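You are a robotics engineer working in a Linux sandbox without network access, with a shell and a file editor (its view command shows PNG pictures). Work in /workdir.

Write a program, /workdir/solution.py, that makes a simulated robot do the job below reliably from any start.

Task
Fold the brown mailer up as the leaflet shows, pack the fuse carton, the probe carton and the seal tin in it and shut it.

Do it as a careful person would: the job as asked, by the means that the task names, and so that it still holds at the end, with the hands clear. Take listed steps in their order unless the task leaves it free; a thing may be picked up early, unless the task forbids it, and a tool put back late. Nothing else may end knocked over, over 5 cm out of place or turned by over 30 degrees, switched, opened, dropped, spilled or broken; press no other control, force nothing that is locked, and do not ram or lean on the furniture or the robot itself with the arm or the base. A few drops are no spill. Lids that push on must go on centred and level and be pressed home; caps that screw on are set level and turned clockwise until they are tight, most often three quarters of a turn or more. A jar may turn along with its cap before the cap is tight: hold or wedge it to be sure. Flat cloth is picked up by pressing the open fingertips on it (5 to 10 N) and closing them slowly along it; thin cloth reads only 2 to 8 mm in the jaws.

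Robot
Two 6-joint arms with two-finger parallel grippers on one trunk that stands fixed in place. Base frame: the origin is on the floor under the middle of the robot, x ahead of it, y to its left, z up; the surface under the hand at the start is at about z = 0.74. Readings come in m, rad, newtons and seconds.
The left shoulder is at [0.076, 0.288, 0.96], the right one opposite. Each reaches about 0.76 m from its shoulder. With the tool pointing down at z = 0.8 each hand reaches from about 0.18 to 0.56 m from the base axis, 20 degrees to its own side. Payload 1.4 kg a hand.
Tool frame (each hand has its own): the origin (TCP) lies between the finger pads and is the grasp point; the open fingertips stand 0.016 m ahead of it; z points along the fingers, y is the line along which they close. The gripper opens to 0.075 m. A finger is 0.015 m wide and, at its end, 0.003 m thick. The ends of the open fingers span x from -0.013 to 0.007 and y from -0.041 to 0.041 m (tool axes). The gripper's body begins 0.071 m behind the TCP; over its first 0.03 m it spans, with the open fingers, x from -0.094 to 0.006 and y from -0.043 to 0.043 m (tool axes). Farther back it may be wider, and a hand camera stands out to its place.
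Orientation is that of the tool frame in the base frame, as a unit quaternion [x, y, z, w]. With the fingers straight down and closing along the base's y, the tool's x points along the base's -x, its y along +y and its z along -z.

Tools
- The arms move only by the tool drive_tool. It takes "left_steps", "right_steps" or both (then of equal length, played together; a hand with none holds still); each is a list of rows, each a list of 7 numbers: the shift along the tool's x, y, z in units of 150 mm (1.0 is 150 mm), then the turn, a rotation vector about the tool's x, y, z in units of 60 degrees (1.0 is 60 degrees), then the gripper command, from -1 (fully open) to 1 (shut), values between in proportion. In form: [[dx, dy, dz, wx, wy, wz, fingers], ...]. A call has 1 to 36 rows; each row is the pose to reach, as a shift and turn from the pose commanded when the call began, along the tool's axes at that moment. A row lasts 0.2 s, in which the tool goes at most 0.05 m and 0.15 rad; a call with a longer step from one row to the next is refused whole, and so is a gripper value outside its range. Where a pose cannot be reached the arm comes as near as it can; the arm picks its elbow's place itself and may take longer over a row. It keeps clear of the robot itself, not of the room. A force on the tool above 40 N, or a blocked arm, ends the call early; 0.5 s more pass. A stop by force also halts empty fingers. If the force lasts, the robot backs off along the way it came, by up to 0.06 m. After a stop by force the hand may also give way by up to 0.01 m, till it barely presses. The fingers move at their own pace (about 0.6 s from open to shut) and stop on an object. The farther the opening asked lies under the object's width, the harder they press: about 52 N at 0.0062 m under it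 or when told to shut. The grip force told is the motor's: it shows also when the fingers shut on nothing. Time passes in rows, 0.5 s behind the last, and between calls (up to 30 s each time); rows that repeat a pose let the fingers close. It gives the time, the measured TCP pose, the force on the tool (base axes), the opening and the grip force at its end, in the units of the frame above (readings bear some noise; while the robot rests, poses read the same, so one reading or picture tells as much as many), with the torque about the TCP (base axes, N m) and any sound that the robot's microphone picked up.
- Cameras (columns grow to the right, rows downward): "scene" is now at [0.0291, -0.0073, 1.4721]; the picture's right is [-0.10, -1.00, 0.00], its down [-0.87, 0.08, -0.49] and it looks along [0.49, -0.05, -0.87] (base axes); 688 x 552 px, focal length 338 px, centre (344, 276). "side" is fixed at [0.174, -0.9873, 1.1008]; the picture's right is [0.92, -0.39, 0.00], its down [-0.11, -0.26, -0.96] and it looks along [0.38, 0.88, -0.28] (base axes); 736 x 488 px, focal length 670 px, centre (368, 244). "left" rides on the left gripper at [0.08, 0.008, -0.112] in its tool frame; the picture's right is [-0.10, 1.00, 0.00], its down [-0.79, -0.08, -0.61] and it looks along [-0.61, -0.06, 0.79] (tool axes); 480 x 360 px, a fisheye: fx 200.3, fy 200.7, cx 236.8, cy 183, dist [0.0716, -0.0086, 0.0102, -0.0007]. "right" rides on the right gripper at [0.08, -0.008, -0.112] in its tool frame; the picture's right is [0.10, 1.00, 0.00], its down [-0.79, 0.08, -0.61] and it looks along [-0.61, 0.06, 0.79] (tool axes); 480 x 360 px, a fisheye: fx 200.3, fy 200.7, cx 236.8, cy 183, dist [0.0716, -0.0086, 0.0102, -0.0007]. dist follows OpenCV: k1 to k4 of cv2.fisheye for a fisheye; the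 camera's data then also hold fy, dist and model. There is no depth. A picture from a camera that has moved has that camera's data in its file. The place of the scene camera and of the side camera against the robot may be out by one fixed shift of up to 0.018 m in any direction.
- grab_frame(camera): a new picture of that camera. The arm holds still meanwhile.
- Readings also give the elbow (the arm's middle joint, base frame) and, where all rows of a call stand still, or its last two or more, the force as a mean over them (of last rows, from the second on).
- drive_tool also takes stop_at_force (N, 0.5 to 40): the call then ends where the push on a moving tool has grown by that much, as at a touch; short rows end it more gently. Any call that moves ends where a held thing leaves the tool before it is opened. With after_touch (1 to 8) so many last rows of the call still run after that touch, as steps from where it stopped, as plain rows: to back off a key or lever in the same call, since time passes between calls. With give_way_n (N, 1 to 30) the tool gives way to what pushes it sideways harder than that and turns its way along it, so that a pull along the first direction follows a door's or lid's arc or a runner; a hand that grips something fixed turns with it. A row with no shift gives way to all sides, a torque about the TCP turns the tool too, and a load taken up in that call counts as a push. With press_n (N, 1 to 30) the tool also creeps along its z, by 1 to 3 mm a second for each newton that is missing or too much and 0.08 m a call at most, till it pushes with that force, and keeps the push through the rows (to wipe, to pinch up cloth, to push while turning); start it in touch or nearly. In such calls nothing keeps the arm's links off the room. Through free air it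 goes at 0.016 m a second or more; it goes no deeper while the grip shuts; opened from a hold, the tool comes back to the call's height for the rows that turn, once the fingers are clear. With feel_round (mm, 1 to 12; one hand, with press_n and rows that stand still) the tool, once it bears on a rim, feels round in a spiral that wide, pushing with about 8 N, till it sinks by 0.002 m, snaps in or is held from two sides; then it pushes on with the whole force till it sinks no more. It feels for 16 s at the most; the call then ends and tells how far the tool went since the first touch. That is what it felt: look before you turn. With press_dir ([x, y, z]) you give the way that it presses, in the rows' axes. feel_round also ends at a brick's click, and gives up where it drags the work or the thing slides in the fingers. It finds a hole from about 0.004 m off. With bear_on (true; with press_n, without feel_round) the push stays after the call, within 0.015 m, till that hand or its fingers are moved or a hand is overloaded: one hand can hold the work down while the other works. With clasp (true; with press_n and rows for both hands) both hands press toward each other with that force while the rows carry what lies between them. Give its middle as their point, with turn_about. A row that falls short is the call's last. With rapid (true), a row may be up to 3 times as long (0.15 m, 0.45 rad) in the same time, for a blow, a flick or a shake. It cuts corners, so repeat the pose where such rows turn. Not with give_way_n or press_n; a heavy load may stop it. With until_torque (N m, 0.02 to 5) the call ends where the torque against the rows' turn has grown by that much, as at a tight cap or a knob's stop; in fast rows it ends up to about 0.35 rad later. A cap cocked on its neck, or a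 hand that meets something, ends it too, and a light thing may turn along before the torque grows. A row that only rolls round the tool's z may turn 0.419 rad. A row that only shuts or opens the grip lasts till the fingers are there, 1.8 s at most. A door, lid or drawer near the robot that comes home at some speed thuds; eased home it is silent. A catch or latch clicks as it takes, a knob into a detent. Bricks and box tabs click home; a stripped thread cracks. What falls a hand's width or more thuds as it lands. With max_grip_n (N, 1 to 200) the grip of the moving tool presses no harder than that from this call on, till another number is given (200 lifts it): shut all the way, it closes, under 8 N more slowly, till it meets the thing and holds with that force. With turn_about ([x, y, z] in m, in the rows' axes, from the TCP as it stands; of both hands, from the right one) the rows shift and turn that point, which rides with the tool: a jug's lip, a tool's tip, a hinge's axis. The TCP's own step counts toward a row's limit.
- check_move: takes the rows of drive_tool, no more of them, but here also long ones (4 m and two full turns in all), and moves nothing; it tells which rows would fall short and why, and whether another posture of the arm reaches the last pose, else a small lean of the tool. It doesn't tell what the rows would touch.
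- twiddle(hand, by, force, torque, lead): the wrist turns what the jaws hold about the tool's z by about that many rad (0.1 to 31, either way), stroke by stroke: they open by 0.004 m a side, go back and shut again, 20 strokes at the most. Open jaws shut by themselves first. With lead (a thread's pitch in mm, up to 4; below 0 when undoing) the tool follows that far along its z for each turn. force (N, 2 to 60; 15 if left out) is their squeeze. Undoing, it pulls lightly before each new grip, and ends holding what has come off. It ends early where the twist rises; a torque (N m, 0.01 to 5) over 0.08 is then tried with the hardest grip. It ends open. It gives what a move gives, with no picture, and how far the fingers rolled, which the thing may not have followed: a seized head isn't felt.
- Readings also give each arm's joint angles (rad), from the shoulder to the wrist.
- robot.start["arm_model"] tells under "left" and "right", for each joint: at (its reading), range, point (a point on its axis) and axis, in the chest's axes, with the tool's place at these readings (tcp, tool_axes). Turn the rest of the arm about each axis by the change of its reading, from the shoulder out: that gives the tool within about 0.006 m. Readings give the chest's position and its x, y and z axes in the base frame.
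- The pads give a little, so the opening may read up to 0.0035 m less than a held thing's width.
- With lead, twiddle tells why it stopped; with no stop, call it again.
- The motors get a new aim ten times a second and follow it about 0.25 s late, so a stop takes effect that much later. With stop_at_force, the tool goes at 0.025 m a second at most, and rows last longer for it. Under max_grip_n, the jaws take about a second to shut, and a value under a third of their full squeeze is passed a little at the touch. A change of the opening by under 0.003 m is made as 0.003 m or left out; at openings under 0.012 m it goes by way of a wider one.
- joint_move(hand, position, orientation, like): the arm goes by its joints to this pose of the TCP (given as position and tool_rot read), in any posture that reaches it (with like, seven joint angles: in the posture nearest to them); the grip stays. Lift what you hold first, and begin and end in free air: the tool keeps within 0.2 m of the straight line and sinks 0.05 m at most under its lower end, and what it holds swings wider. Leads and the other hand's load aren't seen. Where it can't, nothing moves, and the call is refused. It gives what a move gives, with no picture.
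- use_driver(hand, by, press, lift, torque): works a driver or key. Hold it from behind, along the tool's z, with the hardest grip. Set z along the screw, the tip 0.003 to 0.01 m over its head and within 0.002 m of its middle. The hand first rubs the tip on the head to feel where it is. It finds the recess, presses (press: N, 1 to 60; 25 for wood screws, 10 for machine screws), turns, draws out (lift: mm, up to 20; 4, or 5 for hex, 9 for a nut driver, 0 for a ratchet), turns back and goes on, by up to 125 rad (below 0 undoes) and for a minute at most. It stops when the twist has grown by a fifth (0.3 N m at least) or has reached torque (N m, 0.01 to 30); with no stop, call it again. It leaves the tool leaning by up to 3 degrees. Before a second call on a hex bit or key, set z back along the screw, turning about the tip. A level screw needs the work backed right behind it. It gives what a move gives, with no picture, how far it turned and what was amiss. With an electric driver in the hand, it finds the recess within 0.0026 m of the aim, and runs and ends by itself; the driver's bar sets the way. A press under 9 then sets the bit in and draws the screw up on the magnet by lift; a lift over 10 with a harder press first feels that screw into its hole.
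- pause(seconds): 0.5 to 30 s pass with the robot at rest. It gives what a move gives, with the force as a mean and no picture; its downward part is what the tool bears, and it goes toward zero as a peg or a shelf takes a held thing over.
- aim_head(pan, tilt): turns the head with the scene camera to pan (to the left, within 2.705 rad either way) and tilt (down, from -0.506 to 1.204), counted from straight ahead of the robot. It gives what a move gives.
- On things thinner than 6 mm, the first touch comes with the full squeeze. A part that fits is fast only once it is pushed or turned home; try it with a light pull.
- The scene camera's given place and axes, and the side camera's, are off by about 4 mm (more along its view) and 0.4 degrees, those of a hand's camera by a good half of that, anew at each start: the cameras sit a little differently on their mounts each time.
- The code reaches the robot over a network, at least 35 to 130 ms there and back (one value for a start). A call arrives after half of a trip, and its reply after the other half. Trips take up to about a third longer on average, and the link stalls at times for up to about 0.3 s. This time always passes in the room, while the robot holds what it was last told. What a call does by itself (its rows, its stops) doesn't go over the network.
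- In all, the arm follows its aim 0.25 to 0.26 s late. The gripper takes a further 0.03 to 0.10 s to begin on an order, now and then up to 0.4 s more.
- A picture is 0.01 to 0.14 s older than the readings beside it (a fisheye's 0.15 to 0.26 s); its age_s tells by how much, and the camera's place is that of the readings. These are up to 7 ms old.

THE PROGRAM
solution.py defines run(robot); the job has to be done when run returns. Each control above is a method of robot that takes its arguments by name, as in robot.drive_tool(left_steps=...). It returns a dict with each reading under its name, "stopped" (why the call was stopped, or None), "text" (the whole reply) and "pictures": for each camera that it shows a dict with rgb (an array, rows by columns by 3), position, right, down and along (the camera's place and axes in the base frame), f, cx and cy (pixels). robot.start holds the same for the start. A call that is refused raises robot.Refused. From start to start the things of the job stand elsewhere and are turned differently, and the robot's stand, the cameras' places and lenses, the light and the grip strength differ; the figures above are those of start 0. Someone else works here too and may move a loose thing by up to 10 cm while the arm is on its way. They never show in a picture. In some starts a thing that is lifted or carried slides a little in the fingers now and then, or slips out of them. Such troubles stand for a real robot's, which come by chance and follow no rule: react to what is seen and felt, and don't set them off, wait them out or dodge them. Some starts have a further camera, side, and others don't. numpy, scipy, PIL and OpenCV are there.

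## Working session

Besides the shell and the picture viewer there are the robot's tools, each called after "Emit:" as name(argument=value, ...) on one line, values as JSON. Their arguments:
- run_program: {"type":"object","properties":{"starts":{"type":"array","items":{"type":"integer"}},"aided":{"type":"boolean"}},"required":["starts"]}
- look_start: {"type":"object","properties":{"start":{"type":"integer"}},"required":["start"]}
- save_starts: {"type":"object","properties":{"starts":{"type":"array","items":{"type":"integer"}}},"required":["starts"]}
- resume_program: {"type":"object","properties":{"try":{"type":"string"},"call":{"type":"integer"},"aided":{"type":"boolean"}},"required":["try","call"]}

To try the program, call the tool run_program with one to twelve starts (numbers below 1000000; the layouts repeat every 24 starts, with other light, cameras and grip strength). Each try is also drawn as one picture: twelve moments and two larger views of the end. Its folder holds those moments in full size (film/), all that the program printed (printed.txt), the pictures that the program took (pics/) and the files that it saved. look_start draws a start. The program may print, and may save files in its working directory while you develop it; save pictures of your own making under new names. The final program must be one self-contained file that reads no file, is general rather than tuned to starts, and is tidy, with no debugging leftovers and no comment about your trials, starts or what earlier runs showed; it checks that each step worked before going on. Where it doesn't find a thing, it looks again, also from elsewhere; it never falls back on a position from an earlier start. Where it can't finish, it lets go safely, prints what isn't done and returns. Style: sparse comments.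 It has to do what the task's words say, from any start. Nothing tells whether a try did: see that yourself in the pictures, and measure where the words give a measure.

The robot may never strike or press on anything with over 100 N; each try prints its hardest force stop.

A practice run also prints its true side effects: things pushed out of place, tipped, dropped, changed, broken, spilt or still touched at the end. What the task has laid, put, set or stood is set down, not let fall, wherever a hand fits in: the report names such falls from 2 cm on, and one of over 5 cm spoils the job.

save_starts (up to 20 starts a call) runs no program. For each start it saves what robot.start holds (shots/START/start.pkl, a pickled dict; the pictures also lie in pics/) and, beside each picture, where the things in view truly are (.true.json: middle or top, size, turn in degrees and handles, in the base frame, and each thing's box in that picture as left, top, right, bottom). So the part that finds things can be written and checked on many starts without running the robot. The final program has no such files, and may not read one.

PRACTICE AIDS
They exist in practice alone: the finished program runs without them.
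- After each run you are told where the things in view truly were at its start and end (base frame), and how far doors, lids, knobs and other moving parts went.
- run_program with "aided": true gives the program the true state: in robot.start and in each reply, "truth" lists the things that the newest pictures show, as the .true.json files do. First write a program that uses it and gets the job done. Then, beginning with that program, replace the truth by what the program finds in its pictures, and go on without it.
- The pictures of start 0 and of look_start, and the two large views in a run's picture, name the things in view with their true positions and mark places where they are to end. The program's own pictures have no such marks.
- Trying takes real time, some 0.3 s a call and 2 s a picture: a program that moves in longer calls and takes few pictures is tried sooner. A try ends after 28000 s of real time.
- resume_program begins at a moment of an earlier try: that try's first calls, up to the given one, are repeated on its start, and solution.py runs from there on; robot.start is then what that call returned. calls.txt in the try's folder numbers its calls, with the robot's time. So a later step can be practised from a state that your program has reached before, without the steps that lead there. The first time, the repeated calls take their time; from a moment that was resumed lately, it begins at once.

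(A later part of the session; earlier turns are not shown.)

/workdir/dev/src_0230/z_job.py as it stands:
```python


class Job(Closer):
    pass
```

```bash
cd /workdir; cat dev/src/z_job.py
```

```text
PIVOT = vec(0, 55, 0)
BLANK = np.vstack([ring for _, ring in RIMS.values()])
WORK_ZONE = block((200, 600), (-365, 330), [BENCH])


class Job(Packer):
    """The job, step by step; each step is checked in pictures and repeated where it fell short."""

    station = None

    def step(self, what, act, check, tries=3):
        left = 3 * tries
        while left > 0:
            try:
                self.keep_station()
                act()
            except Moved:
                left -= 1
                continue
            except Failed as trouble:
                print(f"Trying to {what}: {trouble}.")
                self.park()
            left -= 3
            self.note(what)
            try:
                done = check()
            except Failed:
                self.park()
                done = check()
            if done:
                return
        raise Failed(f"could not {what}")

    def shows(self, arm, crease, least, low, high, **more):
        return self.look("scene", arm.name, scan={crease: (low, high)}, **more).angles[crease] >= least

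    def from_side(self, arm, **more):
        """Looks at the mailer with a hand's camera from that hand's side."""
        self.free(arm)
        self.travel(arm, aim_at(self.box.at(-arm.side * 200, -20, 160), *self.axes(arm.side, (10, 40, 190)), OPEN))
        return self.look("scene", arm.name, **more)

    def survey(self):
        self.park()
        for pan in (0.0, 0.35, -0.35, 0.0):
            self.rig.take(self.robot.aim_head(pan=pan, tilt=1.05))
            pic = self.eyes.picture("scene")
            self.box = self.box or find_blank([pic])
            self.stand = find_stand(pic) if self.stand is None else self.stand
            if self.box and self.stand is not None:
                break
        else:
            raise Failed("could not find the blank and the leaflet's stand")
        if pan:
            self.rig.take(self.robot.aim_head(pan=0.0, tilt=1.05))
        self.look(shift=20)
        self.calibrate(6)
        self.park()
        self.look()
        pic = self.pics[0]
        self.stand = next(T for T in (find_stand(pic), self.stand) if T is not None)
        near, left = find_bench(pic)
        self.limits = (near, near + 560), (apply(self.stand, BOARD[0] * EX)[1] - 40, left)
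        self.standing = stand_balls(self.stand)
        for item in self.items:
            self.seek(item)

    def clearance(self, T, things):
        """How far the flat blank keeps from things and from the robot, and its middle from the bench's near edge."""
        rim, low = apply(T, BLANK), things[things[:, 2] < BENCH + 15]
        return min(apart(balls(rim, 0), low), rim[:, 0].min() - 85, apply(T, PIVOT)[0] - self.limits[0][0] - 45)

    def first_station(self):
        return max((flat_pose(385, y, 180) for y in range(37, 120, 10)), key=lambda T: min(self.clearance(T, self.standing), 28))

    def course(self, goal, things):
        """Poses that take the flat blank to a goal, clear of things and within easy reach (A* on a lattice)."""
        def placed(cell):
            R = rot(EZ, yaw_of(goal) + 7.5 * cell[2])
            return pose(apply(goal, PIVOT) + 15 * vec(*cell[:2], 0) - R @ PIVOT, R)

        def length(cell):
            return hypot(15 * cell[0], 15 * cell[1], 25 * cell[2])

        x, y, _ = (apply(self.box.T, PIVOT) - apply(goal, PIVOT)) / 15
        queue, ways = [(0, 0, (round(x), round(y), round(wrap(yaw_of(self.box.T) - yaw_of(goal)) / 7.5)), None)], {None: []}
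        while (0, 0, 0) not in ways:
            _, cost, cell, before = heappop(queue)
            if cell in ways:
                continue
            T = placed(cell)
            ways[cell] = ways[before] + [T]
            toll = 1 + (max(0, 45 - self.clearance(T, things)) / 12) ** 2 + (hypot(*apply(T, PIVOT)[:2] - (380, 30)) / 130) ** 2
            for move in product((-1, 0, 1), repeat=3):
                after, total = (cell[0] + move[0], cell[1] + move[1], (cell[2] + move[2] + 24) % 48 - 24), cost + toll * length(move)
                if after not in ways:
                    heappush(queue, (total + length(after), total, after, cell))
        return ways[0, 0, 0]

    def clear_bench(self):
        """Sets the items aside that lie where the blank will pass or the hands will work."""
        swept = [apply(T, 1.12 * BLANK) for T in self.course(self.first_station(), self.standing)]
        zone = ConvexHull(np.vstack([WORK_ZONE] + swept)[:, :2]).equations

        def clear(item):
            return (item.corners()[:, :2] @ zone[:, :2].T + zone[:, 2]).max(1).min() > 0

        def seen_clear(item):
            self.park()
            self.seek(item)
            return clear(item)

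        for item in sorted(self.items, key=lambda item: item.T[0, 3]):
            if not clear(item):
                self.step(f"set the {item.name} aside", lambda: self.set_aside(self.known(item), zone), partial(seen_clear, item), 5)

    def known(self, item):
        if item.T is None:
            self.seek(item)
        return item

    def slide_toward(self, goal):
        """One leg of the way on which the mailer, still mostly flat, is slid to a pose."""
        start, things, (left, right) = self.box.T, self.fixtures, self.rig.arms.values()
        flat = self.box.angles["back"] < 20
        course = self.course(goal, things) if flat else swing(start, goal, PIVOT)
        shifts = [apply(T, PIVOT) - apply(start, PIVOT) for T in course]
        last = next((i for i, T in enumerate(course) if np.linalg.norm(shifts[i]) > 200 or gap(start, T)[1] > 62), len(course)) - 1
        picks = sorted({last * k // 4 for k in (4, 3, 2)}, reverse=True)
        legs = [(i, course[i], [left, right]) for i in picks]
        legs += [(i, pose(shifts[i]) @ start, arms) for i in picks for arms in ([left, right], [left], [right])]
        for i, end, arms in legs + [(last // 4, course[last // 4], [left, right])]:
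            poses = swing(start, end, PIVOT)
            need = min([18] + [self.clearance(T, things) - 4 for T in [start] + course[:i + 1]])
            if max(gap(start, end)) < 2 or flat and min(self.clearance(T, things) for T in poses) < need:
                continue
            if self.slide(poses, arms):
                return
        raise Failed("no place on the card suits the fingers")

    def bring(self, goal, near=14.0):
        """Moves the mailer to a pose by the means that suit its state."""
        def there():
            shift, turn = gap(self.box.T, goal)
            return max(shift, 3.5 * turn) < near + 4 * max(len(legs) - 4, 0)

        def leg():
            legs.append(self.box.T)
            if self.box.angles["outer+"] > 80:
                self.hold_wall(self.rig.left if self.box.angles["outer-"] > 80 else self.rig.right, 0, goal)
            else:
                self.slide_toward(goal)

        def seen_there():
            self.park()
            self.look(shift=20)
            return there()

        self.station, legs = None, []
        if not there():
            self.step("move the mailer", leg, seen_there, 10)
        self.station = goal

    def keep_station(self):
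        if self.station is not None and self.box.angles["lid"] < 30:
            shift, turn = gap(self.box.T, self.station)
            if shift > 35 or turn > 12:
                self.park()
                self.bring(self.station)

    def raise_back(self):
        """With the lid to the right: starts the front wall and the tuck flap, and folds the back wall up."""
        left, right = self.rig.arms.values()

        def start_front():
            self.hold(right, -25, -15, self.axes(-1, (-80, 50, 180)), 16)
            self.pry(left, "front", (-25, -129.3), {"front": 52}, 10, self.axes(-1, (90, 9, 180), (90, -5, 180)))

        def start_tuck():
            self.hold(left, 0, 195, self.axes(-1, (110, 55, 200)), 14)
            self.pry(right, "tuck", (0, TUCK_END), {"tuck": 46}, 10, self.axes(-1, (-90, 9, 180), (-90, -5, 180)))

        def lift_back():
            self.hold(left, 0, 20, self.axes(-1, (80, 50, 180)), 14)
            angles = np.linspace(self.box.angles["back"], 85, 12)
            way = self.get_under(right, "back", "tuck", (0, TUCK_END - 18), angles, self.axes(-1, (-90, 50, 180)), {"lid": 7})
            self.fold_along(right, way, angles, "back", 0)

        def crease_back():
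            self.hold(left, 0, -48, self.axes(-1, (73, 65, 173)), 16, self.box.but({"back": LIMIT, "front": 0}))
            keys = self.axes(-1, (-87, 73, -170), (-90, 45, 180), (-49, 26, -173))
            self.crease(right, "back", "lid", (0, 200), keys, 20, bent={"lid": self.box.angles["lid"] + 5})
            self.withdraw(left, self.box.dir(0, -25, 25))
            self.park(left)

        flaps = {"lid": 4, "tuck": 4}
        self.step("start the front wall", start_front, partial(self.shows, left, "front", 11, 0, 40), 4)
        self.step("start the tuck flap", start_tuck, partial(self.shows, right, "tuck", 11, 0, 30), 4)
        self.step("lift the back wall", lift_back, partial(self.shows, right, "back", 20, 0, 60, loose=flaps))
        self.step("fold the back wall", crease_back, partial(self.shows, right, "back", 68, 20, 100, loose=flaps))

    def turn_to_front(self):
        goal = flat_pose(440, 0, -90)

        def turned():
            self.park()
            return gap(self.look(shift=20, loose={"back": 4, "lid": 3, "front": 3}).T, goal)[1] < 25

        self.station = None
        self.step("turn the mailer", lambda: self.lead_by_tuck(self.rig.right, pose(-6 * EX) @ goal), turned, 2)
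        self.bring(goal, 22.0)

    def raise_front(self):
        left, right = self.rig.arms.values()

        def crease_front():
            self.hold(left, 0, 26, self.axes(1, (16, 31, 167)), 14, *[self.box.but({"front": a}) for a in (105, 120, 138)])
            angles = np.linspace(self.box.angles["front"], 138, 12)
            keys = self.axes(1, (97, 35, -37), (130, 65, -46), (169, 69, 36))
            self.fold_along(right, self.get_under(right, "front", "front", (69, -116), angles, keys), angles, "front", 20)

        self.step("fold the front wall", crease_front, partial(self.shows, right, "front", 55, 0, 100, loose={"back": 4}))

    def fold_ears(self, arm):
        m = -arm.side

        def fold(wall, ear):
            self.hold(self.rig.other(arm), -m * 15, 0, self.axes(m, (2, 40, 181)), 12)
            if wall == "front":
                y, end, keys = -84, 128, self.axes(m, (170, 60, -56), (158, 57, -76), (169, 40, -90))
            else:
                y, end, keys = 84, LIMIT, self.axes(m, (167, 59, -87), (131, 38, -102), (108, 29, -113))
            self.crease(arm, ear, ear, (m * 140, y), keys, 5, end, {wall: self.box.angles[wall] + 2}, 0.7)

        def folded(ear):
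            return self.from_side(arm, scan={ear: (0, 100)}, loose={"front": 3, "back": 3}).angles[ear] >= 55

        for wall in ("front", "back"):
            ear = wall + "_ear" + SIDE[m]
            self.step(f"fold the {arm.name} {wall} ear", partial(fold, wall, ear), partial(folded, ear))

    def roll_side(self, arm):
        m, other = -arm.side, self.rig.other(arm)
        outer, top, inner = list(rolled(m))[:3]
        clicks, reach = self.rig.clicks, count(57, 4)

        def hold_floor():
            self.hold(other, -m * 15, 0, self.axes(m, (12, 37, 175)), 15, self.box, self.box.but({outer: 100, inner: 80}))

        def start():
            hold_floor()
            self.pry(arm, inner, (m * EDGE_X, 0), {inner: next(reach)}, 9, self.axes(m, (110, 25, -90), (90, 30, -90)))

        def lift():
            hold_floor()
            angles = np.linspace(self.box.angles[outer], 88, 10)
            keys = self.axes(m, (168, 53, -94), (161, 50, -96), (134, 41, -109))
            self.fold_along(arm, self.get_under(arm, outer, inner, (m * 222, 0), angles, keys, {inner: 28, top: 8}), angles, outer, 3)

        def unknowns():
            guesses = [{outer: a} for a in range(25, 76, 5)]
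            if self.box.angles[top] > 45:
                guesses = [{outer: 88, top: 72, inner: 105}] + [{outer: a, top: 53, inner: b} for a in (42, 50, 58) for b in (22, 42, 62)]
            return dict(guesses=guesses, loose={outer: 5, inner: 8, "front": 4, "back": 4})

        def roll():
            self.free(other)
            if self.box.angles["outer" + SIDE[-m]] > 80:
                self.hold_wall(other, -m)
            else:
                self.hold_ears(other, -m)
            if self.box.angles[top] < 45:
                self.break_top(arm, m)
            if self.from_side(arm, **unknowns()).angles[outer] > 80:
                above = self.astride(arm, m, 36.0)
                self.approach(arm, above, 55 * EZ - 30 * above.T[:3, 2])
            elif not self.roll_in(arm, m):
                raise Failed("the wall stuck")
            self.seat(arm, m)

        def locked():
            self.park()
            if self.rig.clicks >= clicks + 2:
                self.box = self.box.but(rolled(m) | {"front": 88, "back": 88})
                return self.look()
            if self.box.angles["outer" + SIDE[-m]] < 80:
                self.box = self.box.but({"front": 78, "back": 82})
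            self.look(**unknowns())
            return False

        self.step(f"start the {arm.name} side", start, partial(self.shows, arm, inner, 8, 0, 40, loose={outer: 3}), 4)
        self.step(f"lift the {arm.name} side", lift, partial(self.shows, arm, outer, 30, 0, 70, loose={inner: 5}))
        self.step(f"roll the {arm.name} side in", roll, locked, 4)

    def fill(self):
        def seen_packed(item):
            self.park()
            self.look()
            self.seek(item)
            return item.packed

        self.bring(flat_pose(390, 0, -90))
        for item, places in zip(self.items, ((-38, -46), (13, -8), (55, 48))):
            self.seek(item)
            self.step(f"pack the {item.name}", lambda: self.pack(self.known(item), *places), partial(seen_packed, item), 5)

    def shut(self):
        left, right = self.rig.arms.values()

        def fold_wing(arm):
            m = -arm.side
            self.hold_wall(self.rig.other(arm), 0)
            self.look("scene", self.rig.other(arm).name)
            self.fold_wing(arm, m, self.axes(m, (175, 59, -105), (166, 65, -84), (132, 75, -78)))

        def square(wing):
            self.park()
            return self.look(scan={wing: (0, 120)}, loose={"lid": 6, "tuck": 4, wing: 6}).angles[wing] >= 90

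        def tuck_in():
            self.park(right)
            if self.box.angles["lid"] < 33:
                self.lower_lid(left, self.axes(-1, (180, 45, -90)), 76)
                self.look("scene", "left", scan={"lid": (0, 60)}, loose={"tuck": 8})
            self.back_up(left, self.axes(1, (-15, 52, 180)))
            self.tuck_in(right)

        def tucked():
            if left.engaged:
                self.withdraw(left)
            guesses = [{"lid": a, "tuck": b} for a, b in ((20, 60), (32, 60), (42, 60), (50, 68), (60, 105), (70, 102), (80, 96))]
            angle = self.from_side(left, guesses=guesses, loose={"lid": 8, "tuck": 8}).angles["tuck"]
            self.park(left)
            return angle > 85

        def closed():
            self.park()
            self.look()
            angle = self.from_side(left, scan={"lid": (30, 92)}).angles["lid"]
            self.park()
            return angle > 84

        for arm in (right, left):
            self.step(f"fold the {arm.name} wing", partial(fold_wing, arm), partial(square, "wing" + SIDE[-arm.side]))
        self.step("fold the tuck flap", lambda: self.fold_tuck(left, self.axes(-1, (180, 45, -90))),
                  partial(self.shows, left, "tuck", 48, 10, 80, loose={"lid": 8}))
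        self.step("tuck the flap in", tuck_in, tucked, 4)
        self.step("press the lid shut", lambda: self.press_shut(right, self.axes(1, (140, 35, -40)), 10), closed)

    def stages(self):
        left, right = self.rig.arms.values()
        return [
            ("finding the things", self.survey),
            ("making room", self.clear_bench),
            ("placing the blank", lambda: self.bring(self.first_station())),
            ("calibrating", lambda: self.calibrate(3)),
            ("the back wall", self.raise_back),
            ("turning the mailer", self.turn_to_front),
            ("the front wall", self.raise_front),
            ("the right ears", lambda: self.fold_ears(right)),
            ("the left ears", lambda: self.fold_ears(left)),
            ("the right side", lambda: self.roll_side(right)),
            ("the left side", lambda: self.roll_side(left)),
            ("packing", self.fill),
            ("shutting the lid", self.shut),
        ]


def run(robot):
    job = Job(robot)
    stages = job.stages()
    try:
        while stages:
            stages[0][1]()
            stages.pop(0)
        print("The mailer is folded, packed and shut.")
    except (Failed, robot.Refused) as trouble:
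        print(f"Stopped: {trouble}. Not done: {', '.join(name for name, _ in stages)}.")
        try:
            job.park()
        except (Failed, robot.Refused):
            print("The hands could not be taken back.")
```

```bash
cd /workdir; cat dev/src/g_bench.py; cat dev/src/e_motion.py
```

```text
def pointing(heading, tilt, camera):
    """Tool axes: fingers leaning from straight down toward heading by tilt, camera toward the given side."""
    return axes(unit(heading) * sind(tilt) - EZ * cosd(tilt), camera)


def fingertip(place, R, toward, width=0.0, force=(0, 0, 0)):
    """The aim that touches a place with the corner of the fingertips that leads toward a direction."""
    local = R.T @ toward
    point = vec(-2.5 + 8.5 * np.tanh(6 * local[0]), (width / 2 + 3) * np.tanh(6 * local[1]), 16)
    return aim_at(place, R, width, point, force)


def between(keys, count):
    spots = np.linspace(0, len(keys) - 1, count)
    legs = np.minimum(spots.astype(int), max(len(keys) - 2, 0))
    keys = [pose(R=R) for R in list(keys) + [keys[-1]]]
    return [blend(keys[i], keys[i + 1], t - i)[:3, :3] for i, t in zip(legs, spots)]


def swing(start, goal, pivot=(0, 0, 0), turn=None):
    """Poses on the bench from start to goal along which the pivot goes straight."""
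    turn = wrap(yaw_of(goal) - yaw_of(start)) if turn is None else turn
    a, b = apply(start, pivot), apply(goal, pivot)
    turns = [rot(EZ, yaw_of(start) + t * turn) for t in np.linspace(0, 1, 13)]
    return [pose(place - R @ vec(*pivot), R) for place, R in zip(np.linspace(a, b, 13), turns)]


def drag(step, panel, spot):
    """The bench's friction per unit of it, as force and torque, on a panel that is pressed at a spot and makes a step."""
    outline = np.array(PANELS[panel][3])
    low, high = outline.min(0), outline.max(0)
    u, v = (spot[:2] - low) / (high - low)
    corners = block(*zip(low, high), [0])
    forces = np.outer((1 - u, u), (1 - v, v)).reshape(4, 1) * [unit(way) for way in apply(step, corners) - corners]
    return np.r_[forces.sum(0)[:2], np.cross(corners, forces)[:, 2].sum()]


def pulls(spots, wrench):
    """The least forces at spots that add up to a force and torque."""
    levers = np.hstack([[(1, 0), (0, 1), (-y, x)] for x, y, _ in spots])
    return np.linalg.lstsq(levers, wrench, None)[0].reshape(-1, 2)


class Bench:
    """The robot at its bench, with what it knows of the things there."""

    def __init__(self, robot):
        self.robot = robot
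        self.rig = Rig(robot)
        self.eyes = Eyes(self.rig)
        self.box, self.items = None, make_items()
        self.stand, self.limits = None, None
        self.standing = balls(block(range(560, 700, 40), range(-700, 0, 40), range(760, 1000, 40)), 30.0)
        self.rng = np.random.default_rng(0)

    @property
    def fixtures(self):
        return np.vstack([self.standing] + [item.balls() for item in self.items if item.T is not None and not item.packed])

    def obstacles(self):
        return [self.fixtures] if self.box is None else [self.fixtures, card_balls(self.box)]

    def around(self, arm, *boxes, touched=()):
        """All that stands up from the bench and is in an arm's way."""
        partner = self.rig.other(arm).shape().balls() + (0, 0, 0, 14)
        return np.vstack([self.fixtures, partner] + [card_balls(box, touched, False) for box in boxes or [self.box]])

    def move(self, arm, *way, speed=60.0, **options):
        return self.rig.move({arm: way}, speed, **options)

    def arrive(self, arm, *way, within=12.0, **options):
        """Moves a hand and makes sure that it has ended at its aim."""
        self.move(arm, *way, **options)
        if np.linalg.norm(arm.spot(way[-1].point) - way[-1].spot()) > within:
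            raise Failed(f"the {arm.name} hand is off its place")

    def travel(self, arm, goal, margin=15.0):
        self.rig.travel(arm, goal, self.obstacles(), margin)

    def approach(self, arm, aim, back):
        """Brings a hand to just before its aim, making sure on the way that the mailer has stayed put."""
        need = min(6, self.room(arm, aim, self.standing) - 2)
        back = next((t * back for t in (1, 0.7, 0.4) if self.room(arm, aim.shifted(t * back), self.standing) > need), 0.2 * back)
        self.free(arm)
        self.travel(arm, aim.but(force=(0, 0, 0)).shifted(back))
        if not self.rig.other(arm).engaged:
            self.confirm(arm)
        arm.engaged = True
        self.arrive(arm, aim.but(force=(0, 0, 0)).shifted(3 * unit(back)), speed=50, within=16)

    def confirm(self, arm, allowed=4.0):
        shift, turn = gap(self.box.T, self.look("scene", arm.name).T)
        if max(shift, 1.6 * turn) > allowed:
            raise Moved("the mailer has moved")

    def withdraw(self, arm, by=None):
        aim = arm.aim.but(force=(0, 0, 0))
        by = -35 * aim.T[:3, 2] if by is None else by
        way = [end for end in (aim.shifted(t * by) for t in (0.3, 0.65, 1)) if arm.reaches(end)]
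        self.move(arm, aim, *way, speed=80, max_grip_n=200)
        arm.engaged = False

    def free(self, arm):
        """Takes a hand off whatever it presses on or holds."""
        if not arm.engaged:
            return
        here = Aim(arm.T, arm.aim.width, point=arm.aim.point)
        if arm.width > here.width + 1.5:
            self.move(arm, here, here.shifted(3 * EZ).but(width=min(arm.width + 26, OPEN)), still=3)
        else:
            self.move(arm, here, speed=80, still=0)
        self.withdraw(arm, (85 if arm.aim.width > here.width else 45) * unit(EZ - here.T[:3, 2]))

    def park(self, *arms):
        arms = arms or sorted(self.rig.arms.values(), key=lambda arm: -arm.T[2, 3])
        for arm in arms:
            self.free(arm)
        for arm in arms:
            aside = Aim(pose((230, arm.side * 520, 1000), axes(-EZ, vec(-1, -arm.side * 0.7, 0))), arm.aim.width)
            if gap(arm.T, aside.T)[0] > 20:
                self.travel(arm, aside)

    def room(self, arm, aim, things):
        """How far an aim keeps from joint limits (a degree counts as 3 mm), furniture and things."""
        q = arm.chain.ik(aim.T)
        if q is None or arm.chain.slack(q) < 0 or apply(aim.T, TIP)[2] < BENCH - 2:
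            return -100.0
        shape = Shape(arm.chain, q, aim.width)
        return min(3 * arm.chain.slack(q), shape.from_furniture(tips=False), shape.from_balls(things))

    def stroke(self, arm, stations, keys, want=13.0, freedom=(1, 1, 1)):
        """Aims through the stations, each a way to place the hand and the things around it then.

        The hand turns through the key axes, which are bent as far as it takes to get room."""
        def aims(bends):
            turned = [R @ expm(np.radians(b)) for R, b in zip(keys, bends)]
            return [place(R) for (place, _), R in zip(stations, between(turned, len(stations)))]

        def score(bends, bar):
            cost, least = 0.12 * np.linalg.norm(bends), want
            for aim, (_, things) in zip(aims(bends), stations):
                least = min(least, self.room(arm, aim, things))
                if least - cost <= bar:
                    break
            return least - cost, least

        rng, bends = np.random.default_rng(1), np.zeros((len(keys), 3))
        best, least = score(bends, -np.inf)
        for size in np.geomspace(20, 3, 200):
            if least >= want:
                break
            trial = bends + size * vec(*freedom) * rng.standard_normal(bends.shape) * (rng.random((len(keys), 1)) < 0.7)
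            result = score(trial, best)
            if result[0] > best:
                (best, least), bends = result, trial
        self.last_room = least, np.linalg.norm(bends)
        if least < -10:
            raise Failed(f"the {arm.name} hand has no room")
        return aims(bends)

    def teaching_view(self, arm):
        """The hand's pose above the blank whose picture tells most about the arm."""
        k = 12 * HANDS.index(arm.name)
        cov = self.eyes.cov[k:k + 12, k:k + 12]
        things = np.vstack([*self.obstacles(), self.rig.other(arm).shape().balls() + (0, 0, 0, 30)])
        rim = np.vstack([apply(F, RIMS[name][1]) for name, F in self.box.frames().items()])
        best = (0, None)
        for _ in range(400):
            place = self.box.at(0, 50, 0) + self.rng.uniform((-150, -200, 70), (120, 200, 170))
            R = pointing(rot(EZ, self.rng.uniform(0, 360)) @ EX, self.rng.uniform(0, 60), self.rng.standard_normal(3))
            aim = Aim(pose(place, R), OPEN)
            sight = apply(inv(aim.T @ arm.mount), rim)
            shown = np.mean((np.abs(sight[:, 0]) < 1.4 * sight[:, 2]) & (np.abs(sight[:, 1] + 0.3 * sight[:, 2]) < 0.8 * sight[:, 2]))
            if shown < 0.55 or arm.side * place[1] < -60 or self.room(arm, aim, things) < 40:
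                continue
            q = arm.chain.ik(aim.T)
            camera = aim.T[:3, :3] @ arm.mount[:3, :3]
            A = np.hstack([arm.chain.jacobian(q, arm.mount[:3, 3])[1], block_diag(camera, camera)])
            A /= vec(1.5, 1.5, 1.5, 0.005, 0.005, 0.005)[:, None]
            gain = np.linalg.slogdet(np.eye(6) + A @ cov @ A.T)[1] * (0.5 + shown)
            best = max(best, (gain, aim), key=lambda pair: pair[0])
        return best[1]

    def calibrate(self, rounds=6):
        for _ in range(rounds):
            names = ["scene"]
            for arm in self.rig.arms.values():
                view = self.teaching_view(arm)
                if view is not None:
                    self.travel(arm, view, 30)
                    names.append(arm.name)
            fitted = self.eyes.learn([self.eyes.picture(name) for name in names], self.box)
            self.box = fitted or self.look()

    def look(self, *names, shift=8.0, loose=None, scan=None, guesses=()):
        """Updates the mailer from new pictures; scan gives ranges for creases, guesses whole sets of angles."""
        self.pics = pics = [self.eyes.picture(name) for name in names or ["scene"]]
        scan = scan or {}
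        springy = ("lid", "tuck") if self.box.angles["top-"] > 85 else ("lid", "tuck", "front", "back")
        loose = {k: 1.5 for k in springy if self.box.angles[k] > 5} | dict.fromkeys(scan, 4) | (loose or {})

        def fitted(box, slid, reach):
            for pic in pics:
                self.eyes.place(pic)
            return fit_mailer(pics, box, slid, loose, reach=reach)

        def unlikely(box):
            return mismatch(pics, box) + 0.8 * sum(abs(box.angles[k] - self.box.angles[k]) for k in CREASES)

        def scanned(box):
            box = min([box] + [box.but(angles) for angles in guesses], key=unlikely)
            for crease, (low, high) in scan.items():
                box = min((box.but({crease: a}) for a in np.arange(low, high + 1, 3.0)), key=unlikely)
            return box

        def tried(box, slid, reach):
            box = fitted(scanned(fitted(box, slid, reach)), shift, (7, 5, 3, 3, 2))
            box.mismatch, box.sight = unlikely(box), pics[0].match
            return box

        found = [tried(scanned(self.box), shift, (10, 7, 5))]
        if found[0].match < 0.9:
            found += [tried(box, 25, (28, 20, 14, 10, 7, 5)) for box in (self.box, found[0])]
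        if max(box.match for box in found) < 0.8:
            found.append(tried(relocate(pics[0], self.box), 25, (14, 10, 7, 5)))
        if max(box.sight for box in found) < 0.7 and self.box.angles["back"] < 20:
            found += [tried(self.box.but(T=blank.T), 25, (14, 10, 7, 5)) for blank in [find_blank(pics[:1])] if blank]
        best = min(found, key=lambda box: box.mismatch)
        if best.sight < 0.3:
            raise Failed("the mailer does not look as it should")
        self.box = best
        return best

    def dragging(self, arm, places, lean, camera):
        """Aims for a fingertip that goes through places, pointing away from its arm's foot."""
        outward = [unit((place - arm.chain.points[0]) * (1, 1, 0)) for place in places]
        return [fingertip(place, pointing(out, lean, rot(EZ, camera) @ -out), -EZ) for place, out in zip(places, outward)]

    def holds_for(self, boxes, arms):
        """For each arm a panel, a spot on it and a stance, such that the fingertips need little friction to slide the mailer."""
        samples = [boxes[i] for i in np.linspace(0, len(boxes) - 1, 4).round().astype(int)]
        standing = [np.vstack([self.fixtures, card_balls(box, lying=False)]) for box in samples]
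        spots = [(name, p) for name, p in PRESS_SPOTS if all(abs(self.box.angles[k]) < 3 for k in lineage(name))
                 and min(box.at(*p)[0] for box in samples) > self.limits[0][0] + 25]
        drags = np.array([[drag(inv(a.T) @ b.T, *spot) for a, b in (boxes[:2], boxes[-2:])] for spot in spots])

        @cache
        def stance(arm, i):
            for lean, camera in self.rng.permutation([(a, b) for a in (20, 35, 50) for b in (-80, 0, 80)]):
                aims = self.dragging(arm, [box.at(*spots[i][1]) for box in samples], lean, camera)
                if all(self.room(arm, aim, things) > 20 and arm.reaches(aim.shifted(40 * EZ)) for aim, things in zip(aims, standing)):
                    return lean, camera, [Shape(arm.chain, arm.chain.ik(aim.T), 0) for aim in aims]
            return None

        def cost(choice):
            places = [spots[i][1] for i in choice]
            need = max(np.linalg.norm(pulls(places, wrench), axis=1).max() for wrench in drags[list(choice)].sum(0))
            return need + np.linalg.norm(np.mean(places, axis=0)) / 3000 - min(np.linalg.norm(places[0] - places[-1]), 300) / 2000

        for worst, choice in sorted((cost(choice), choice) for choice in permutations(range(len(spots)), len(arms)))[:2500]:
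            if worst > 1.3 or not all(stance(arm, i) for arm, i in zip(arms, choice)):
                continue
            found = [stance(arm, i) for arm, i in zip(arms, choice)]
            if len(arms) == 1 or all(a.from_balls(b.balls(1)) > 35 for a, b in zip(found[0][2], found[1][2])):
                self.note(f"slide cost {worst:.2f} {[(spots[i][0], *map(int, spots[i][1][:2]), *map(int, own[:2])) for i, own in zip(choice, found)]}")
                return [(*spots[i], *own[:2]) for i, own in zip(choice, found)]
        return None

    def slide(self, poses, arms):
        """Takes the mailer through poses under pressed fingertips, if there are places on it that suit them."""
        boxes = [self.box.but(T=T) for T in poses]
        holds = self.holds_for(boxes, arms)
        if holds is None:
            return False
        steps = [inv(a) @ b for a, b in zip(poses, poses[1:])]
        forces = [pulls([hold[1] for hold in holds], sum(drag(step, *hold[:2]) for hold in holds)) for step in steps[:1] + steps]
        ways = {}
        self.park(*[arm for arm in self.rig.arms.values() if arm not in arms[:1]])
        for k, (arm, (_, spot, lean, camera)) in enumerate(zip(arms, holds)):
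            aims = self.dragging(arm, [box.at(*spot) for box in boxes], lean, camera)
            ways[arm] = [aim.but(force=8 * box.dir(*0.45 * pull[k], -1)) for aim, box, pull in zip(aims, boxes, forces)]
            self.approach(arm, aims[0], 30 * EZ)
        self.rig.move({arm: [way[0].but(force=-8 * EZ)] for arm, way in ways.items()}, speed=30)
        self.rig.move(ways, speed=70)
        for arm in arms:
            self.note("slid", arm)
        self.rig.move({arm: [arm.aim.shifted((arm.aim.spot() - arm.spot() + arm.aim.force) * (1, 1, 0))] for arm in arms}, speed=40)
        self.box = boxes[-1]
        ends = {arm: arm.aim.shifted((arm.spot() - arm.aim.spot()) * (1, 1, 0)).but(force=(0, 0, 0)) for arm in arms}
        self.rig.move({arm: [end, end.shifted(40 * EZ)] for arm, end in ends.items()}, speed=80)
        for arm in arms:
            arm.engaged = False
        return True


STIFFNESS = 1000 * vec(75, 75, 75, 12, 11.5, 10.5)
FRICTION = np.radians([0.15, 0.42, 0.38, 0.33, 0.28, 0.25])
FLEX = np.radians([0.06, 0.06, 0.06, 0.3, 0.3, 0.3]) / 1000
MASSES, USUAL_WEIGHT = vec(1.2, 0.9, 0.45, 0.4, 0.9), vec(0, 9300, 5100, 400, 0, 0)
TIP = vec(-3, 0, 16)
OPEN = 75.0
ROW = 0.2


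class Failed(Exception):
    pass


class Moved(Failed):
    """The thing that a hand was making for is no longer where it was."""


class Aim:
    """Where a tool should truly be, its opening, and the force it should exert at a point of it."""

    def __init__(self, T, width, force=(0, 0, 0), point=TIP, torque=(0, 0, 0)):
        self.T, self.width = T, width
        self.force, self.point, self.torque = vec(*force), vec(*point), vec(*torque)

    def but(self, **changes):
        return Aim(**(vars(self) | changes))

    def shifted(self, by):
        return self.but(T=pose(by) @ self.T)

    def spot(self):
        return apply(self.T, self.point)

    def toward(self, other, t):
        R = blend(self.T, other.T, t)[:3, :3]
        a, b = apply(self.T, other.point), other.spot()
        mixed = {k: (1 - t) * vars(self)[k] + t * vars(other)[k] for k in ("width", "force", "point", "torque")}
        return Aim(pose(a + t * (b - a) - R @ other.point, R), **mixed)


def aim_at(place, R, width, point=TIP, force=(0, 0, 0)):
    return Aim(pose(place - R @ vec(*point), R), width, force, point)


class Arm:
    """One arm, with what separates its readings and commands from where it truly is."""

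    def __init__(self, name, start):
        self.name = name
        self.chain = Chain(start["arm_model"][name], start["chest position"])
        self.side = self.chain.side
        self.offset, self.lead = np.zeros(6), np.zeros(6)
        self.read(start)
        self.commanded = self.chain.fk(self.read_q)
        self.aim, self.unsure = Aim(self.T, self.width), False
        self.engaged, self.cargo = False, None
        self.mount = inv(self.commanded) @ Picture(name, start["pictures"][name]).T

    def read(self, reply):
        def value(key):
            return np.array(reply.get(f"{self.name}_mean {key}", reply[f"{self.name}_{key}"]))

        self.read_q = self.chain.ik(pose(1000 * value("position"), Rotation.from_quat(value("tool_rot")).as_matrix()))
        if self.read_q is None:
            self.read_q = value("joint angles")[Chain.USED]
        self.width, self.squeeze = 1000 * float(value("width")), float(value("gripper_force"))
        self.felt = np.r_[value("force"), 1000 * value("torque")]

    def error(self, q, load):
        T, points, dirs = self.chain.links(q)
        centres = np.vstack([(points[1:3] + points[2:4]) / 2, points[4:], apply(T, (-35, 0, -90))])
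        moments = MASSES * (centres - points[:, None]).transpose(2, 0, 1) * np.triu(np.ones((6, 5)), -1)
        weight = 9.81 * (dirs[:, 1] * moments[0].sum(1) - dirs[:, 0] * moments[1].sum(1))
        return self.offset + FLEX * (weight - USUAL_WEIGHT - load)

    def load(self):
        """The joint torques with which the arm pushes on things."""
        q = self.chain.ik(self.commanded)
        return np.zeros(6) if q is None else STIFFNESS * (q - self.lead - self.read_q)

    @property
    def q(self):
        return self.read_q + self.error(self.read_q, self.load())

    @property
    def T(self):
        return self.chain.fk(self.q)

    def spot(self, point=None):
        return apply(self.T, self.aim.point if point is None else point)

    def push(self):
        """The force that the fingertips exert."""
        J = self.chain.jacobian(self.q, self.aim.point)[1][:3]
        return np.linalg.lstsq(J.T / FRICTION[:, None] / STIFFNESS[:, None], self.load() / FRICTION / STIFFNESS, None)[0]

    def reaches(self, aim):
        q = self.chain.ik(aim.T)
        return q is not None and self.chain.slack(q) > 1

    def shape(self):
        return Shape(self.chain, self.q, self.width)

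    def resync(self):
        load = -self.chain.jacobian(self.read_q)[1].T @ self.felt
        self.commanded, self.lead = self.chain.fk(self.read_q + load / STIFFNESS), np.zeros(6)
        self.aim, self.unsure = Aim(self.T, self.aim.width, point=self.aim.point), True

    def commands(self, aims):
        """For each aim, the lead that overcomes the joints' friction and the pose to command."""
        out, lead, before = [], self.lead, self.chain.ik(self.aim.T)
        for aim in aims:
            q = self.chain.ik(aim.T)
            if q is None:
                raise Failed(f"a place is out of the {self.name} arm's reach")
            if before is not None:
                lead = np.clip(lead + 1.5 * (q - before), -FRICTION, FRICTION)
            load = self.chain.jacobian(q, aim.point)[1].T @ np.r_[aim.force, aim.torque]
            before, q = q, q - self.error(q, load) + load / STIFFNESS + lead
            out.append((aim, lead, self.chain.fk(np.clip(q, self.chain.low + 0.01, self.chain.high - 0.01))))
        return out

    def timed(self, way, speed, spin):
        """The aims from the present one on, the share of the time at which each is due, and the rows needed."""
        aims = [self.aim] + list(way)
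        cost = [0.0]
        for a, b in zip(aims, aims[1:]):
            d, turn = gap(a.T, b.T)
            push = np.linalg.norm(a.force - b.force)
            cost.append(cost[-1] + max(d / speed, turn / spin, push / 12, abs(a.width - b.width) / 120, 0.01) / ROW)
        return aims, np.array(cost) / cost[-1], cost[-1]


def along(aims, marks, t):
    i = int(np.clip(np.searchsorted(marks, t) - 1, 0, len(aims) - 2))
    return aims[i].toward(aims[i + 1], (t - marks[i]) / (marks[i + 1] - marks[i]))


def find_path(start, goal, free, low, high):
    """Joint postures from start to goal with free straight ways between them (RRT-Connect)."""
    weight = vec(450, 450, 300, 260, 200, 130)
    rng = np.random.default_rng(0)

    def advance(a, b):
        n = 1 + int(np.linalg.norm((b - a) * weight) / 14)
        for i in range(1, n + 1):
            if not free(a + (b - a) * i / n):
                return a + (b - a) * max(i - 2, 0) / n, False
        return b, True

    if advance(start, goal)[1]:
        return [start, goal]
    trees = [([start], [None]), ([goal], [None])]

    def grow(tree, q):
        i = int(np.argmin(np.linalg.norm((np.array(tree[0]) - q) * weight, axis=1)))
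        end, arrived = advance(tree[0][i], q)
        tree[0].append(end)
        tree[1].append(i)
        return end, arrived

    def branch(tree, i):
        return [] if i is None else branch(tree, tree[1][i]) + [tree[0][i]]

    for k in range(400):
        spread = vec(0.5, 0.35, 0.35, 0.5, 0.5, 0.6) * (0.5 + k / 200)
        q = start + (goal - start) * rng.random() + spread * (rng.standard_normal(6) - vec(0, 0.7, 0.3, 0, 0, 0))
        end, _ = grow(trees[k % 2], np.clip(q, low, high))
        if grow(trees[1 - k % 2], end)[1]:
            break
    else:
        return None
    path = branch(trees[0], len(trees[0][0]) - 1) + branch(trees[1], len(trees[1][0]) - 1)[-2::-1]
    for _ in range(25):
        if len(path) < 3:
            break
        i, j = np.sort(rng.choice(len(path) - 1, 2, replace=False))
        a, b = (path[k] + (path[k + 1] - path[k]) * rng.random() for k in (i, j))
        if advance(a, b)[1]:
            path = path[:i + 1] + [a, b] + path[j + 1:]
    return path


class Rig:
    """Moves the two arms."""

    def __init__(self, robot):
        self.robot = robot
        self.arms = {name: Arm(name, robot.start) for name in HANDS}
        self.left, self.right = self.arms.values()
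        self.clicks, self.recovering = 0, False

    def other(self, arm):
        return self.right if arm is self.left else self.left

    def take(self, reply):
        self.clicks += sum(line.count("click") for line in reply["text"].splitlines() if line.startswith("heard"))
        for arm in self.arms.values():
            arm.read(reply)
        return reply

    def move(self, ways, speed=150.0, spin=36.0, still=1, resume=2, **options):
        """Leads each arm through its aims; tells whether the move ran to its end."""
        timed = {arm: arm.timed(way, speed, spin) for arm, way in ways.items()}
        pace = np.ones(int(np.ceil(max(rows for _, _, rows in timed.values()))))
        times = np.cumsum(np.r_[0.4, pace, 0.4, 0.15] if speed > 60 else pace)
        plan = {}
        for arm, (aims, marks, _) in timed.items():
            shares = times / times[-1]
            if len(aims) > 2 and len(ways) > 1:
                shares = np.interp(shares, np.linspace(0, 1, len(marks)), marks)
            plan[arm] = arm.commands([along(aims, marks, t) for t in shares])
            plan[arm] += plan[arm][-1:] * still
        return self.play(plan, resume, options)

    def play(self, plan, resume, options):
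        """Sends planned commands, and takes them up again where card that left the jaws has ended a call."""
        last, steps = {arm: arm.commanded for arm in plan}, {arm: [] for arm in plan}
        for row in zip(*plan.values()):
            jumps = [gap(last[arm], T) for arm, (_, _, T) in zip(plan, row)]
            n = max(int(max(d / 48, turn / 8.3)) + 1 for d, turn in jumps)
            for arm, (aim, lead, T) in zip(plan, row):
                steps[arm] += [(aim, lead, blend(last[arm], T, (k + 1) / n)) for k in range(n)]
                last[arm] = T
        total = max(map(len, steps.values()))
        for part in np.array_split(np.arange(total), int(np.ceil(total / 36))):
            text = self.drive({arm: [steps[arm][i] for i in part] for arm in plan}, options)
            if text is None:
                continue
            self.recover(plan)
            slipped = re.search(r"stopped in row (\d+).*held thing", text)
            if not (slipped and resume):
                return False
            first = part[0] + min(max(int(slipped[1]) - 2, 0), len(part) - 1)
            return self.play({arm: own[first:] for arm, own in steps.items()}, resume - 1, options)
        return True

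    def drive(self, steps, options):
        """One call of the arms; gives the reply's text if it fell short."""
        rows = {}
        for arm, own in steps.items():
            relative = [(inv(arm.commanded) @ T, aim.width) for aim, _, T in own]
            rows[arm.name + "_steps"] = [
                [*map(float, T[:3, 3] / 150), *map(float, logm(T[:3, :3]) * 3 / np.pi),
                 float(np.clip(1 - 2 * width / OPEN, -1, 1))] for T, width in relative]
            arm.aim, arm.lead, arm.commanded = own[-1]
        reply = self.take(self.robot.drive_tool(**rows, **options))
        return reply["text"] if reply["stopped"] or "out of reach" in reply["text"] else None

    def recover(self, moving):
        """A call that falls short resets both arms' commands, so a hand that was pressing has to press anew."""
        self.take(self.robot.pause(seconds=0.8))
        for arm in self.arms.values():
            aim = arm.aim
            arm.resync()
            if arm not in moving and np.linalg.norm(aim.force) > 1 and not self.recovering:
                self.recovering = True
                self.move({arm: [aim.shifted((arm.spot() - aim.spot()) * (1, 1, 0))]}, speed=40)
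                self.recovering = False

    def settle(self, arm):
        """Makes the robot's commanded pose exactly the one that is kept here, in free air."""
        turn = Rotation.from_matrix(arm.commanded[:3, :3]).as_quat()
        try:
            self.take(self.robot.joint_move(hand=arm.name, position=(arm.commanded[:3, 3] / 1000).tolist(),
                                            orientation=turn.tolist(), like=np.insert(arm.read_q, 2, 0).tolist()))
            arm.unsure = False
        except self.robot.Refused:
            pass

    def route(self, arm, goal, things, margin=15.0):
        """Aims that lead to the goal clear of the furniture, the other arm and the given sets of balls."""
        chain, width = arm.chain, max(arm.width, goal.width)
        groups = things + [self.other(arm).shape().balls() + (0, 0, 0, 15)]

        def room(q):
            shape = Shape(chain, q, width)
            least = vec(shape.from_furniture(), *map(shape.from_balls, groups))
            if arm.cargo is None:
                return least
            cargo = balls(apply(shape.T, arm.cargo[:, :3]), arm.cargo[0, 3])
            return np.minimum(least, [(cargo[:, 2] - cargo[:, 3]).min() - BENCH] + [apart(cargo, group) for group in groups])

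        start, end = chain.ik(arm.aim.T), chain.ik(goal.T)
        if start is None or end is None or chain.slack(end) < 0:
            return None
        ends = [(chain.fk(q), np.minimum(room(q), margin) - 1.5) for q in (start, end)]

        def free(q):
            T = chain.fk(q)
            need = np.minimum(*[least + 0.15 * gap(T, near)[0] for near, least in ends])
            return np.all(room(q) > np.minimum(need, margin))

        low, high = chain.low + 0.06, chain.high - 0.06
        low[[2, 4]], high[4] = (0.55, 0.3), np.pi - 0.3
        path = find_path(start, end, free, low, high)
        if path is None:
            return None
        postures = [a + (b - a) * t for a, b in zip(path, path[1:])
                    for t in np.linspace(0, 1, 2 + int(np.abs(b - a).max() / 0.03))[1:]]
        widths = np.linspace(arm.aim.width, goal.width, len(postures) + 1)[1:]
        return [Aim(chain.fk(q), w) for q, w in zip(postures[:-1], widths)] + [goal]

    def travel(self, arm, goal, things, margin=15.0):
        for _ in range(3):
            way = self.route(arm, goal, things, margin) or self.route(arm, goal, things, margin / 3)
            if way is None:
                break
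            if self.move({arm: way}, speed=220, spin=40):
                if arm.unsure:
                    self.settle(arm)
                return
        raise Failed(f"the {arm.name} arm finds no free way")
```

```bash
cd /workdir; for s in 13 15 23 4 16 20 9 18 7 11 12 19; do echo "--- $s"; grep "^== FAILED\|^Trying\|   !\[" runs/055_start$s/out.txt | cut -c1-150; done
```

```text
--- 13
Trying to set the seal tin aside: the seal tin is not in the jaws.
   ![57] right hand out of reach, approached as far as the arm can: row 16 (row 16: the arm would meet the robot's body; short by 0.003 m and 0.017 ra
   ![63] right hand out of reach, approached as far as the arm can: row 1 (row 1: the arm would meet the robot's body; short by 0.006 m and 0.017 rad)
Trying to set the seal tin aside: the right hand is off its place.
   ![70] right hand out of reach, approached as far as the arm can: row 15 (row 15: the arm would meet the robot's body; short by 0.003 m and 0.017 ra
   ![72] right hand out of reach, approached as far as the arm can: row 2 (row 2: the arm would meet the robot's body; short by 0.004 m and 0.035 rad)
   ![74] right hand out of reach, approached as far as the arm can: row 2 (row 2: the arm would meet the robot's body; short by 0.005 m and 0.035 rad)
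Trying to set the seal tin aside: the right arm finds no free way.
   ![79] right hand out of reach, approached as far as the arm can: row 15 (row 15: the arm would meet the robot's body; short by 0.004 m and 0.017 ra
   ![81] right hand out of reach, approached as far as the arm can: row 3 (row 3: the arm would meet the robot's body; short by 0.004 m and 0.035 rad)
   ![86] right hand out of reach, approached as far as the arm can: row 1 (row 1: the arm would meet the robot's body; short by 0.009 m and 0.0 rad)
Trying to set the seal tin aside: the right hand is off its place.
   ![93] right hand out of reach, approached as far as the arm can: row 15 (row 15: the arm would meet the robot's body; short by 0.005 m and 0.017 ra
   ![95] right hand out of reach, approached as far as the arm can: row 1 (row 1: the arm would meet the robot's body; short by 0.004 m and 0.017 rad)
   ![97] right hand out of reach, approached as far as the arm can: row 2 (row 2: the arm would meet the robot's body; short by 0.005 m and 0.035 rad)
Trying to set the seal tin aside: the right arm finds no free way.
== FAILED making room Failed('could not set the seal tin aside')
--- 15
Trying to roll the right side in: the wall's top crease did not give.
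Trying to roll the right side in: the right hand is off its place.
   ![512] stopped in row 3 (right hand): the held thing left the tool; the commanded pose is now the measured one
Trying to roll the right side in: the right hand is off its place.
== FAILED the right side Failed('could not roll the right side in')
--- 23
Trying to move the mailer: a place is out of the right arm's reach.
Trying to roll the right side in: the wall's top crease did not give.
Trying to roll the right side in: the wall's top crease did not give.
Trying to roll the right side in: the wall's top crease did not give.
Trying to roll the right side in: the wall's top crease did not give.
== FAILED the right side Failed('could not roll the right side in')
--- 4
   ![74] stopped in row 7 (right hand): the held thing left the tool; the commanded pose is now the measured one
Trying to set the seal tin aside: the seal tin is not in the jaws.
   ![291] left hand out of reach, approached as far as the arm can: row 1 (row 1: the arm would meet the other arm; short by 0.004 m and 0.017 rad)
Trying to roll the right side in: the wall is not in the jaws.
Trying to roll the right side in: the right hand is off its place.
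   ![478] stopped in row 6 (right hand): the held thing left the tool; the commanded pose is now the measured one
Trying to move the mailer: no place on the card suits the fingers.
Trying to move the mailer: no place on the card suits the fingers.
Trying to move the mailer: no place on the card suits the fingers.
Trying to move the mailer: no place on the card suits the fingers.
Trying to move the mailer: no place on the card suits the fingers.
Trying to move the mailer: no place on the card suits the fingers.
Trying to move the mailer: no place on the card suits the fingers.
Trying to move the mailer: no place on the card suits the fingers.
Trying to roll the right side in: could not move the mailer.
Trying to roll the right side in: the left hand is off its place.
== FAILED the right side Failed('could not roll the right side in')
--- 16
Trying to roll the right side in: the wall's top crease did not give.
Trying to roll the right side in: the wall's top crease did not give.
== FAILED the right side Failed('the mailer does not look as it should')
--- 20
   ![83] stopped in row 8 (left hand): the arm was blocked (hand on something outside); the commanded pose is now the measured one
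   ![101] stopped in row 7 (left hand): the arm was blocked (hand on something outside); the commanded pose is now the measured one
Trying to roll the right side in: the wall's top crease did not give.
Trying to roll the right side in: the wall's top crease did not give.
Trying to roll the right side in: the wall's top crease did not give.
Trying to roll the right side in: the wall's top crease did not give.
== FAILED the right side Failed('could not roll the right side in')
--- 9
Trying to roll the right side in: the wall's top crease did not give.
Trying to roll the right side in: the right hand is off its place.
Trying to roll the right side in: the right hand is off its place.
== FAILED the right side Failed('could not roll the right side in')
--- 18
Trying to roll the right side in: the wall's top crease did not give.
Trying to roll the right side in: the right hand is off its place.
Trying to roll the right side in: the right hand is off its place.
Trying to move the mailer: no place on the card suits the fingers.
Trying to move the mailer: no place on the card suits the fingers.
Trying to move the mailer: no place on the card suits the fingers.
Trying to move the mailer: no place on the card suits the fingers.
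Trying to move the mailer: no place on the card suits the fingers.
Trying to move the mailer: no place on the card suits the fingers.
Trying to move the mailer: no place on the card suits the fingers.
Trying to roll the right side in: could not move the mailer.
== FAILED the right side Failed('could not roll the right side in')
--- 7
   ![121] stopped in row 15 (right hand): the force on the tool passed its limit at 40 N (the readings are from after the stop); the commanded pose is
Trying to roll the right side in: the wall's top crease did not give.
Trying to roll the right side in: the wall's top crease did not give.
Trying to roll the right side in: the right hand is off its place.
Trying to move the mailer: no place on the card suits the fingers.
Trying to move the mailer: no place on the card suits the fingers.
Trying to move the mailer: no place on the card suits the fingers.
Trying to move the mailer: no place on the card suits the fingers.
Trying to move the mailer: no place on the card suits the fingers.
Trying to move the mailer: no place on the card suits the fingers.
Trying to move the mailer: no place on the card suits the fingers.
Trying to roll the right side in: could not move the mailer.
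== FAILED the right side Failed('could not roll the right side in')
--- 11
Trying to roll the right side in: the wall's top crease did not give.
Trying to roll the right side in: the wall's top crease did not give.
Trying to roll the right side in: the right hand is off its place.
== FAILED the right side Failed('the mailer does not look as it should')
--- 12
   ![102] stopped in row 8 (left hand): the arm was blocked; the commanded pose is now the measured one
   ![120] stopped in row 7 (left hand): the arm was blocked (hand on something outside); the commanded pose is now the measured one
   ![391] stopped in row 4 (right hand): the held thing left the tool; the commanded pose is now the measured one
Trying to roll the right side in: the right hand is off its place.
Trying to move the mailer: no place on the card suits the fingers.
Trying to move the mailer: no place on the card suits the fingers.
Trying to move the mailer: no place on the card suits the fingers.
Trying to roll the right side in: could not move the mailer.
Trying to roll the right side in: the right arm finds no free way.
== FAILED the right side Failed('could not roll the right side in')
--- 19
Trying to roll the right side in: the wall's top crease did not give.
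Trying to roll the right side in: the wall's top crease did not give.
== FAILED the right side Failed('the mailer does not look as it should')
```

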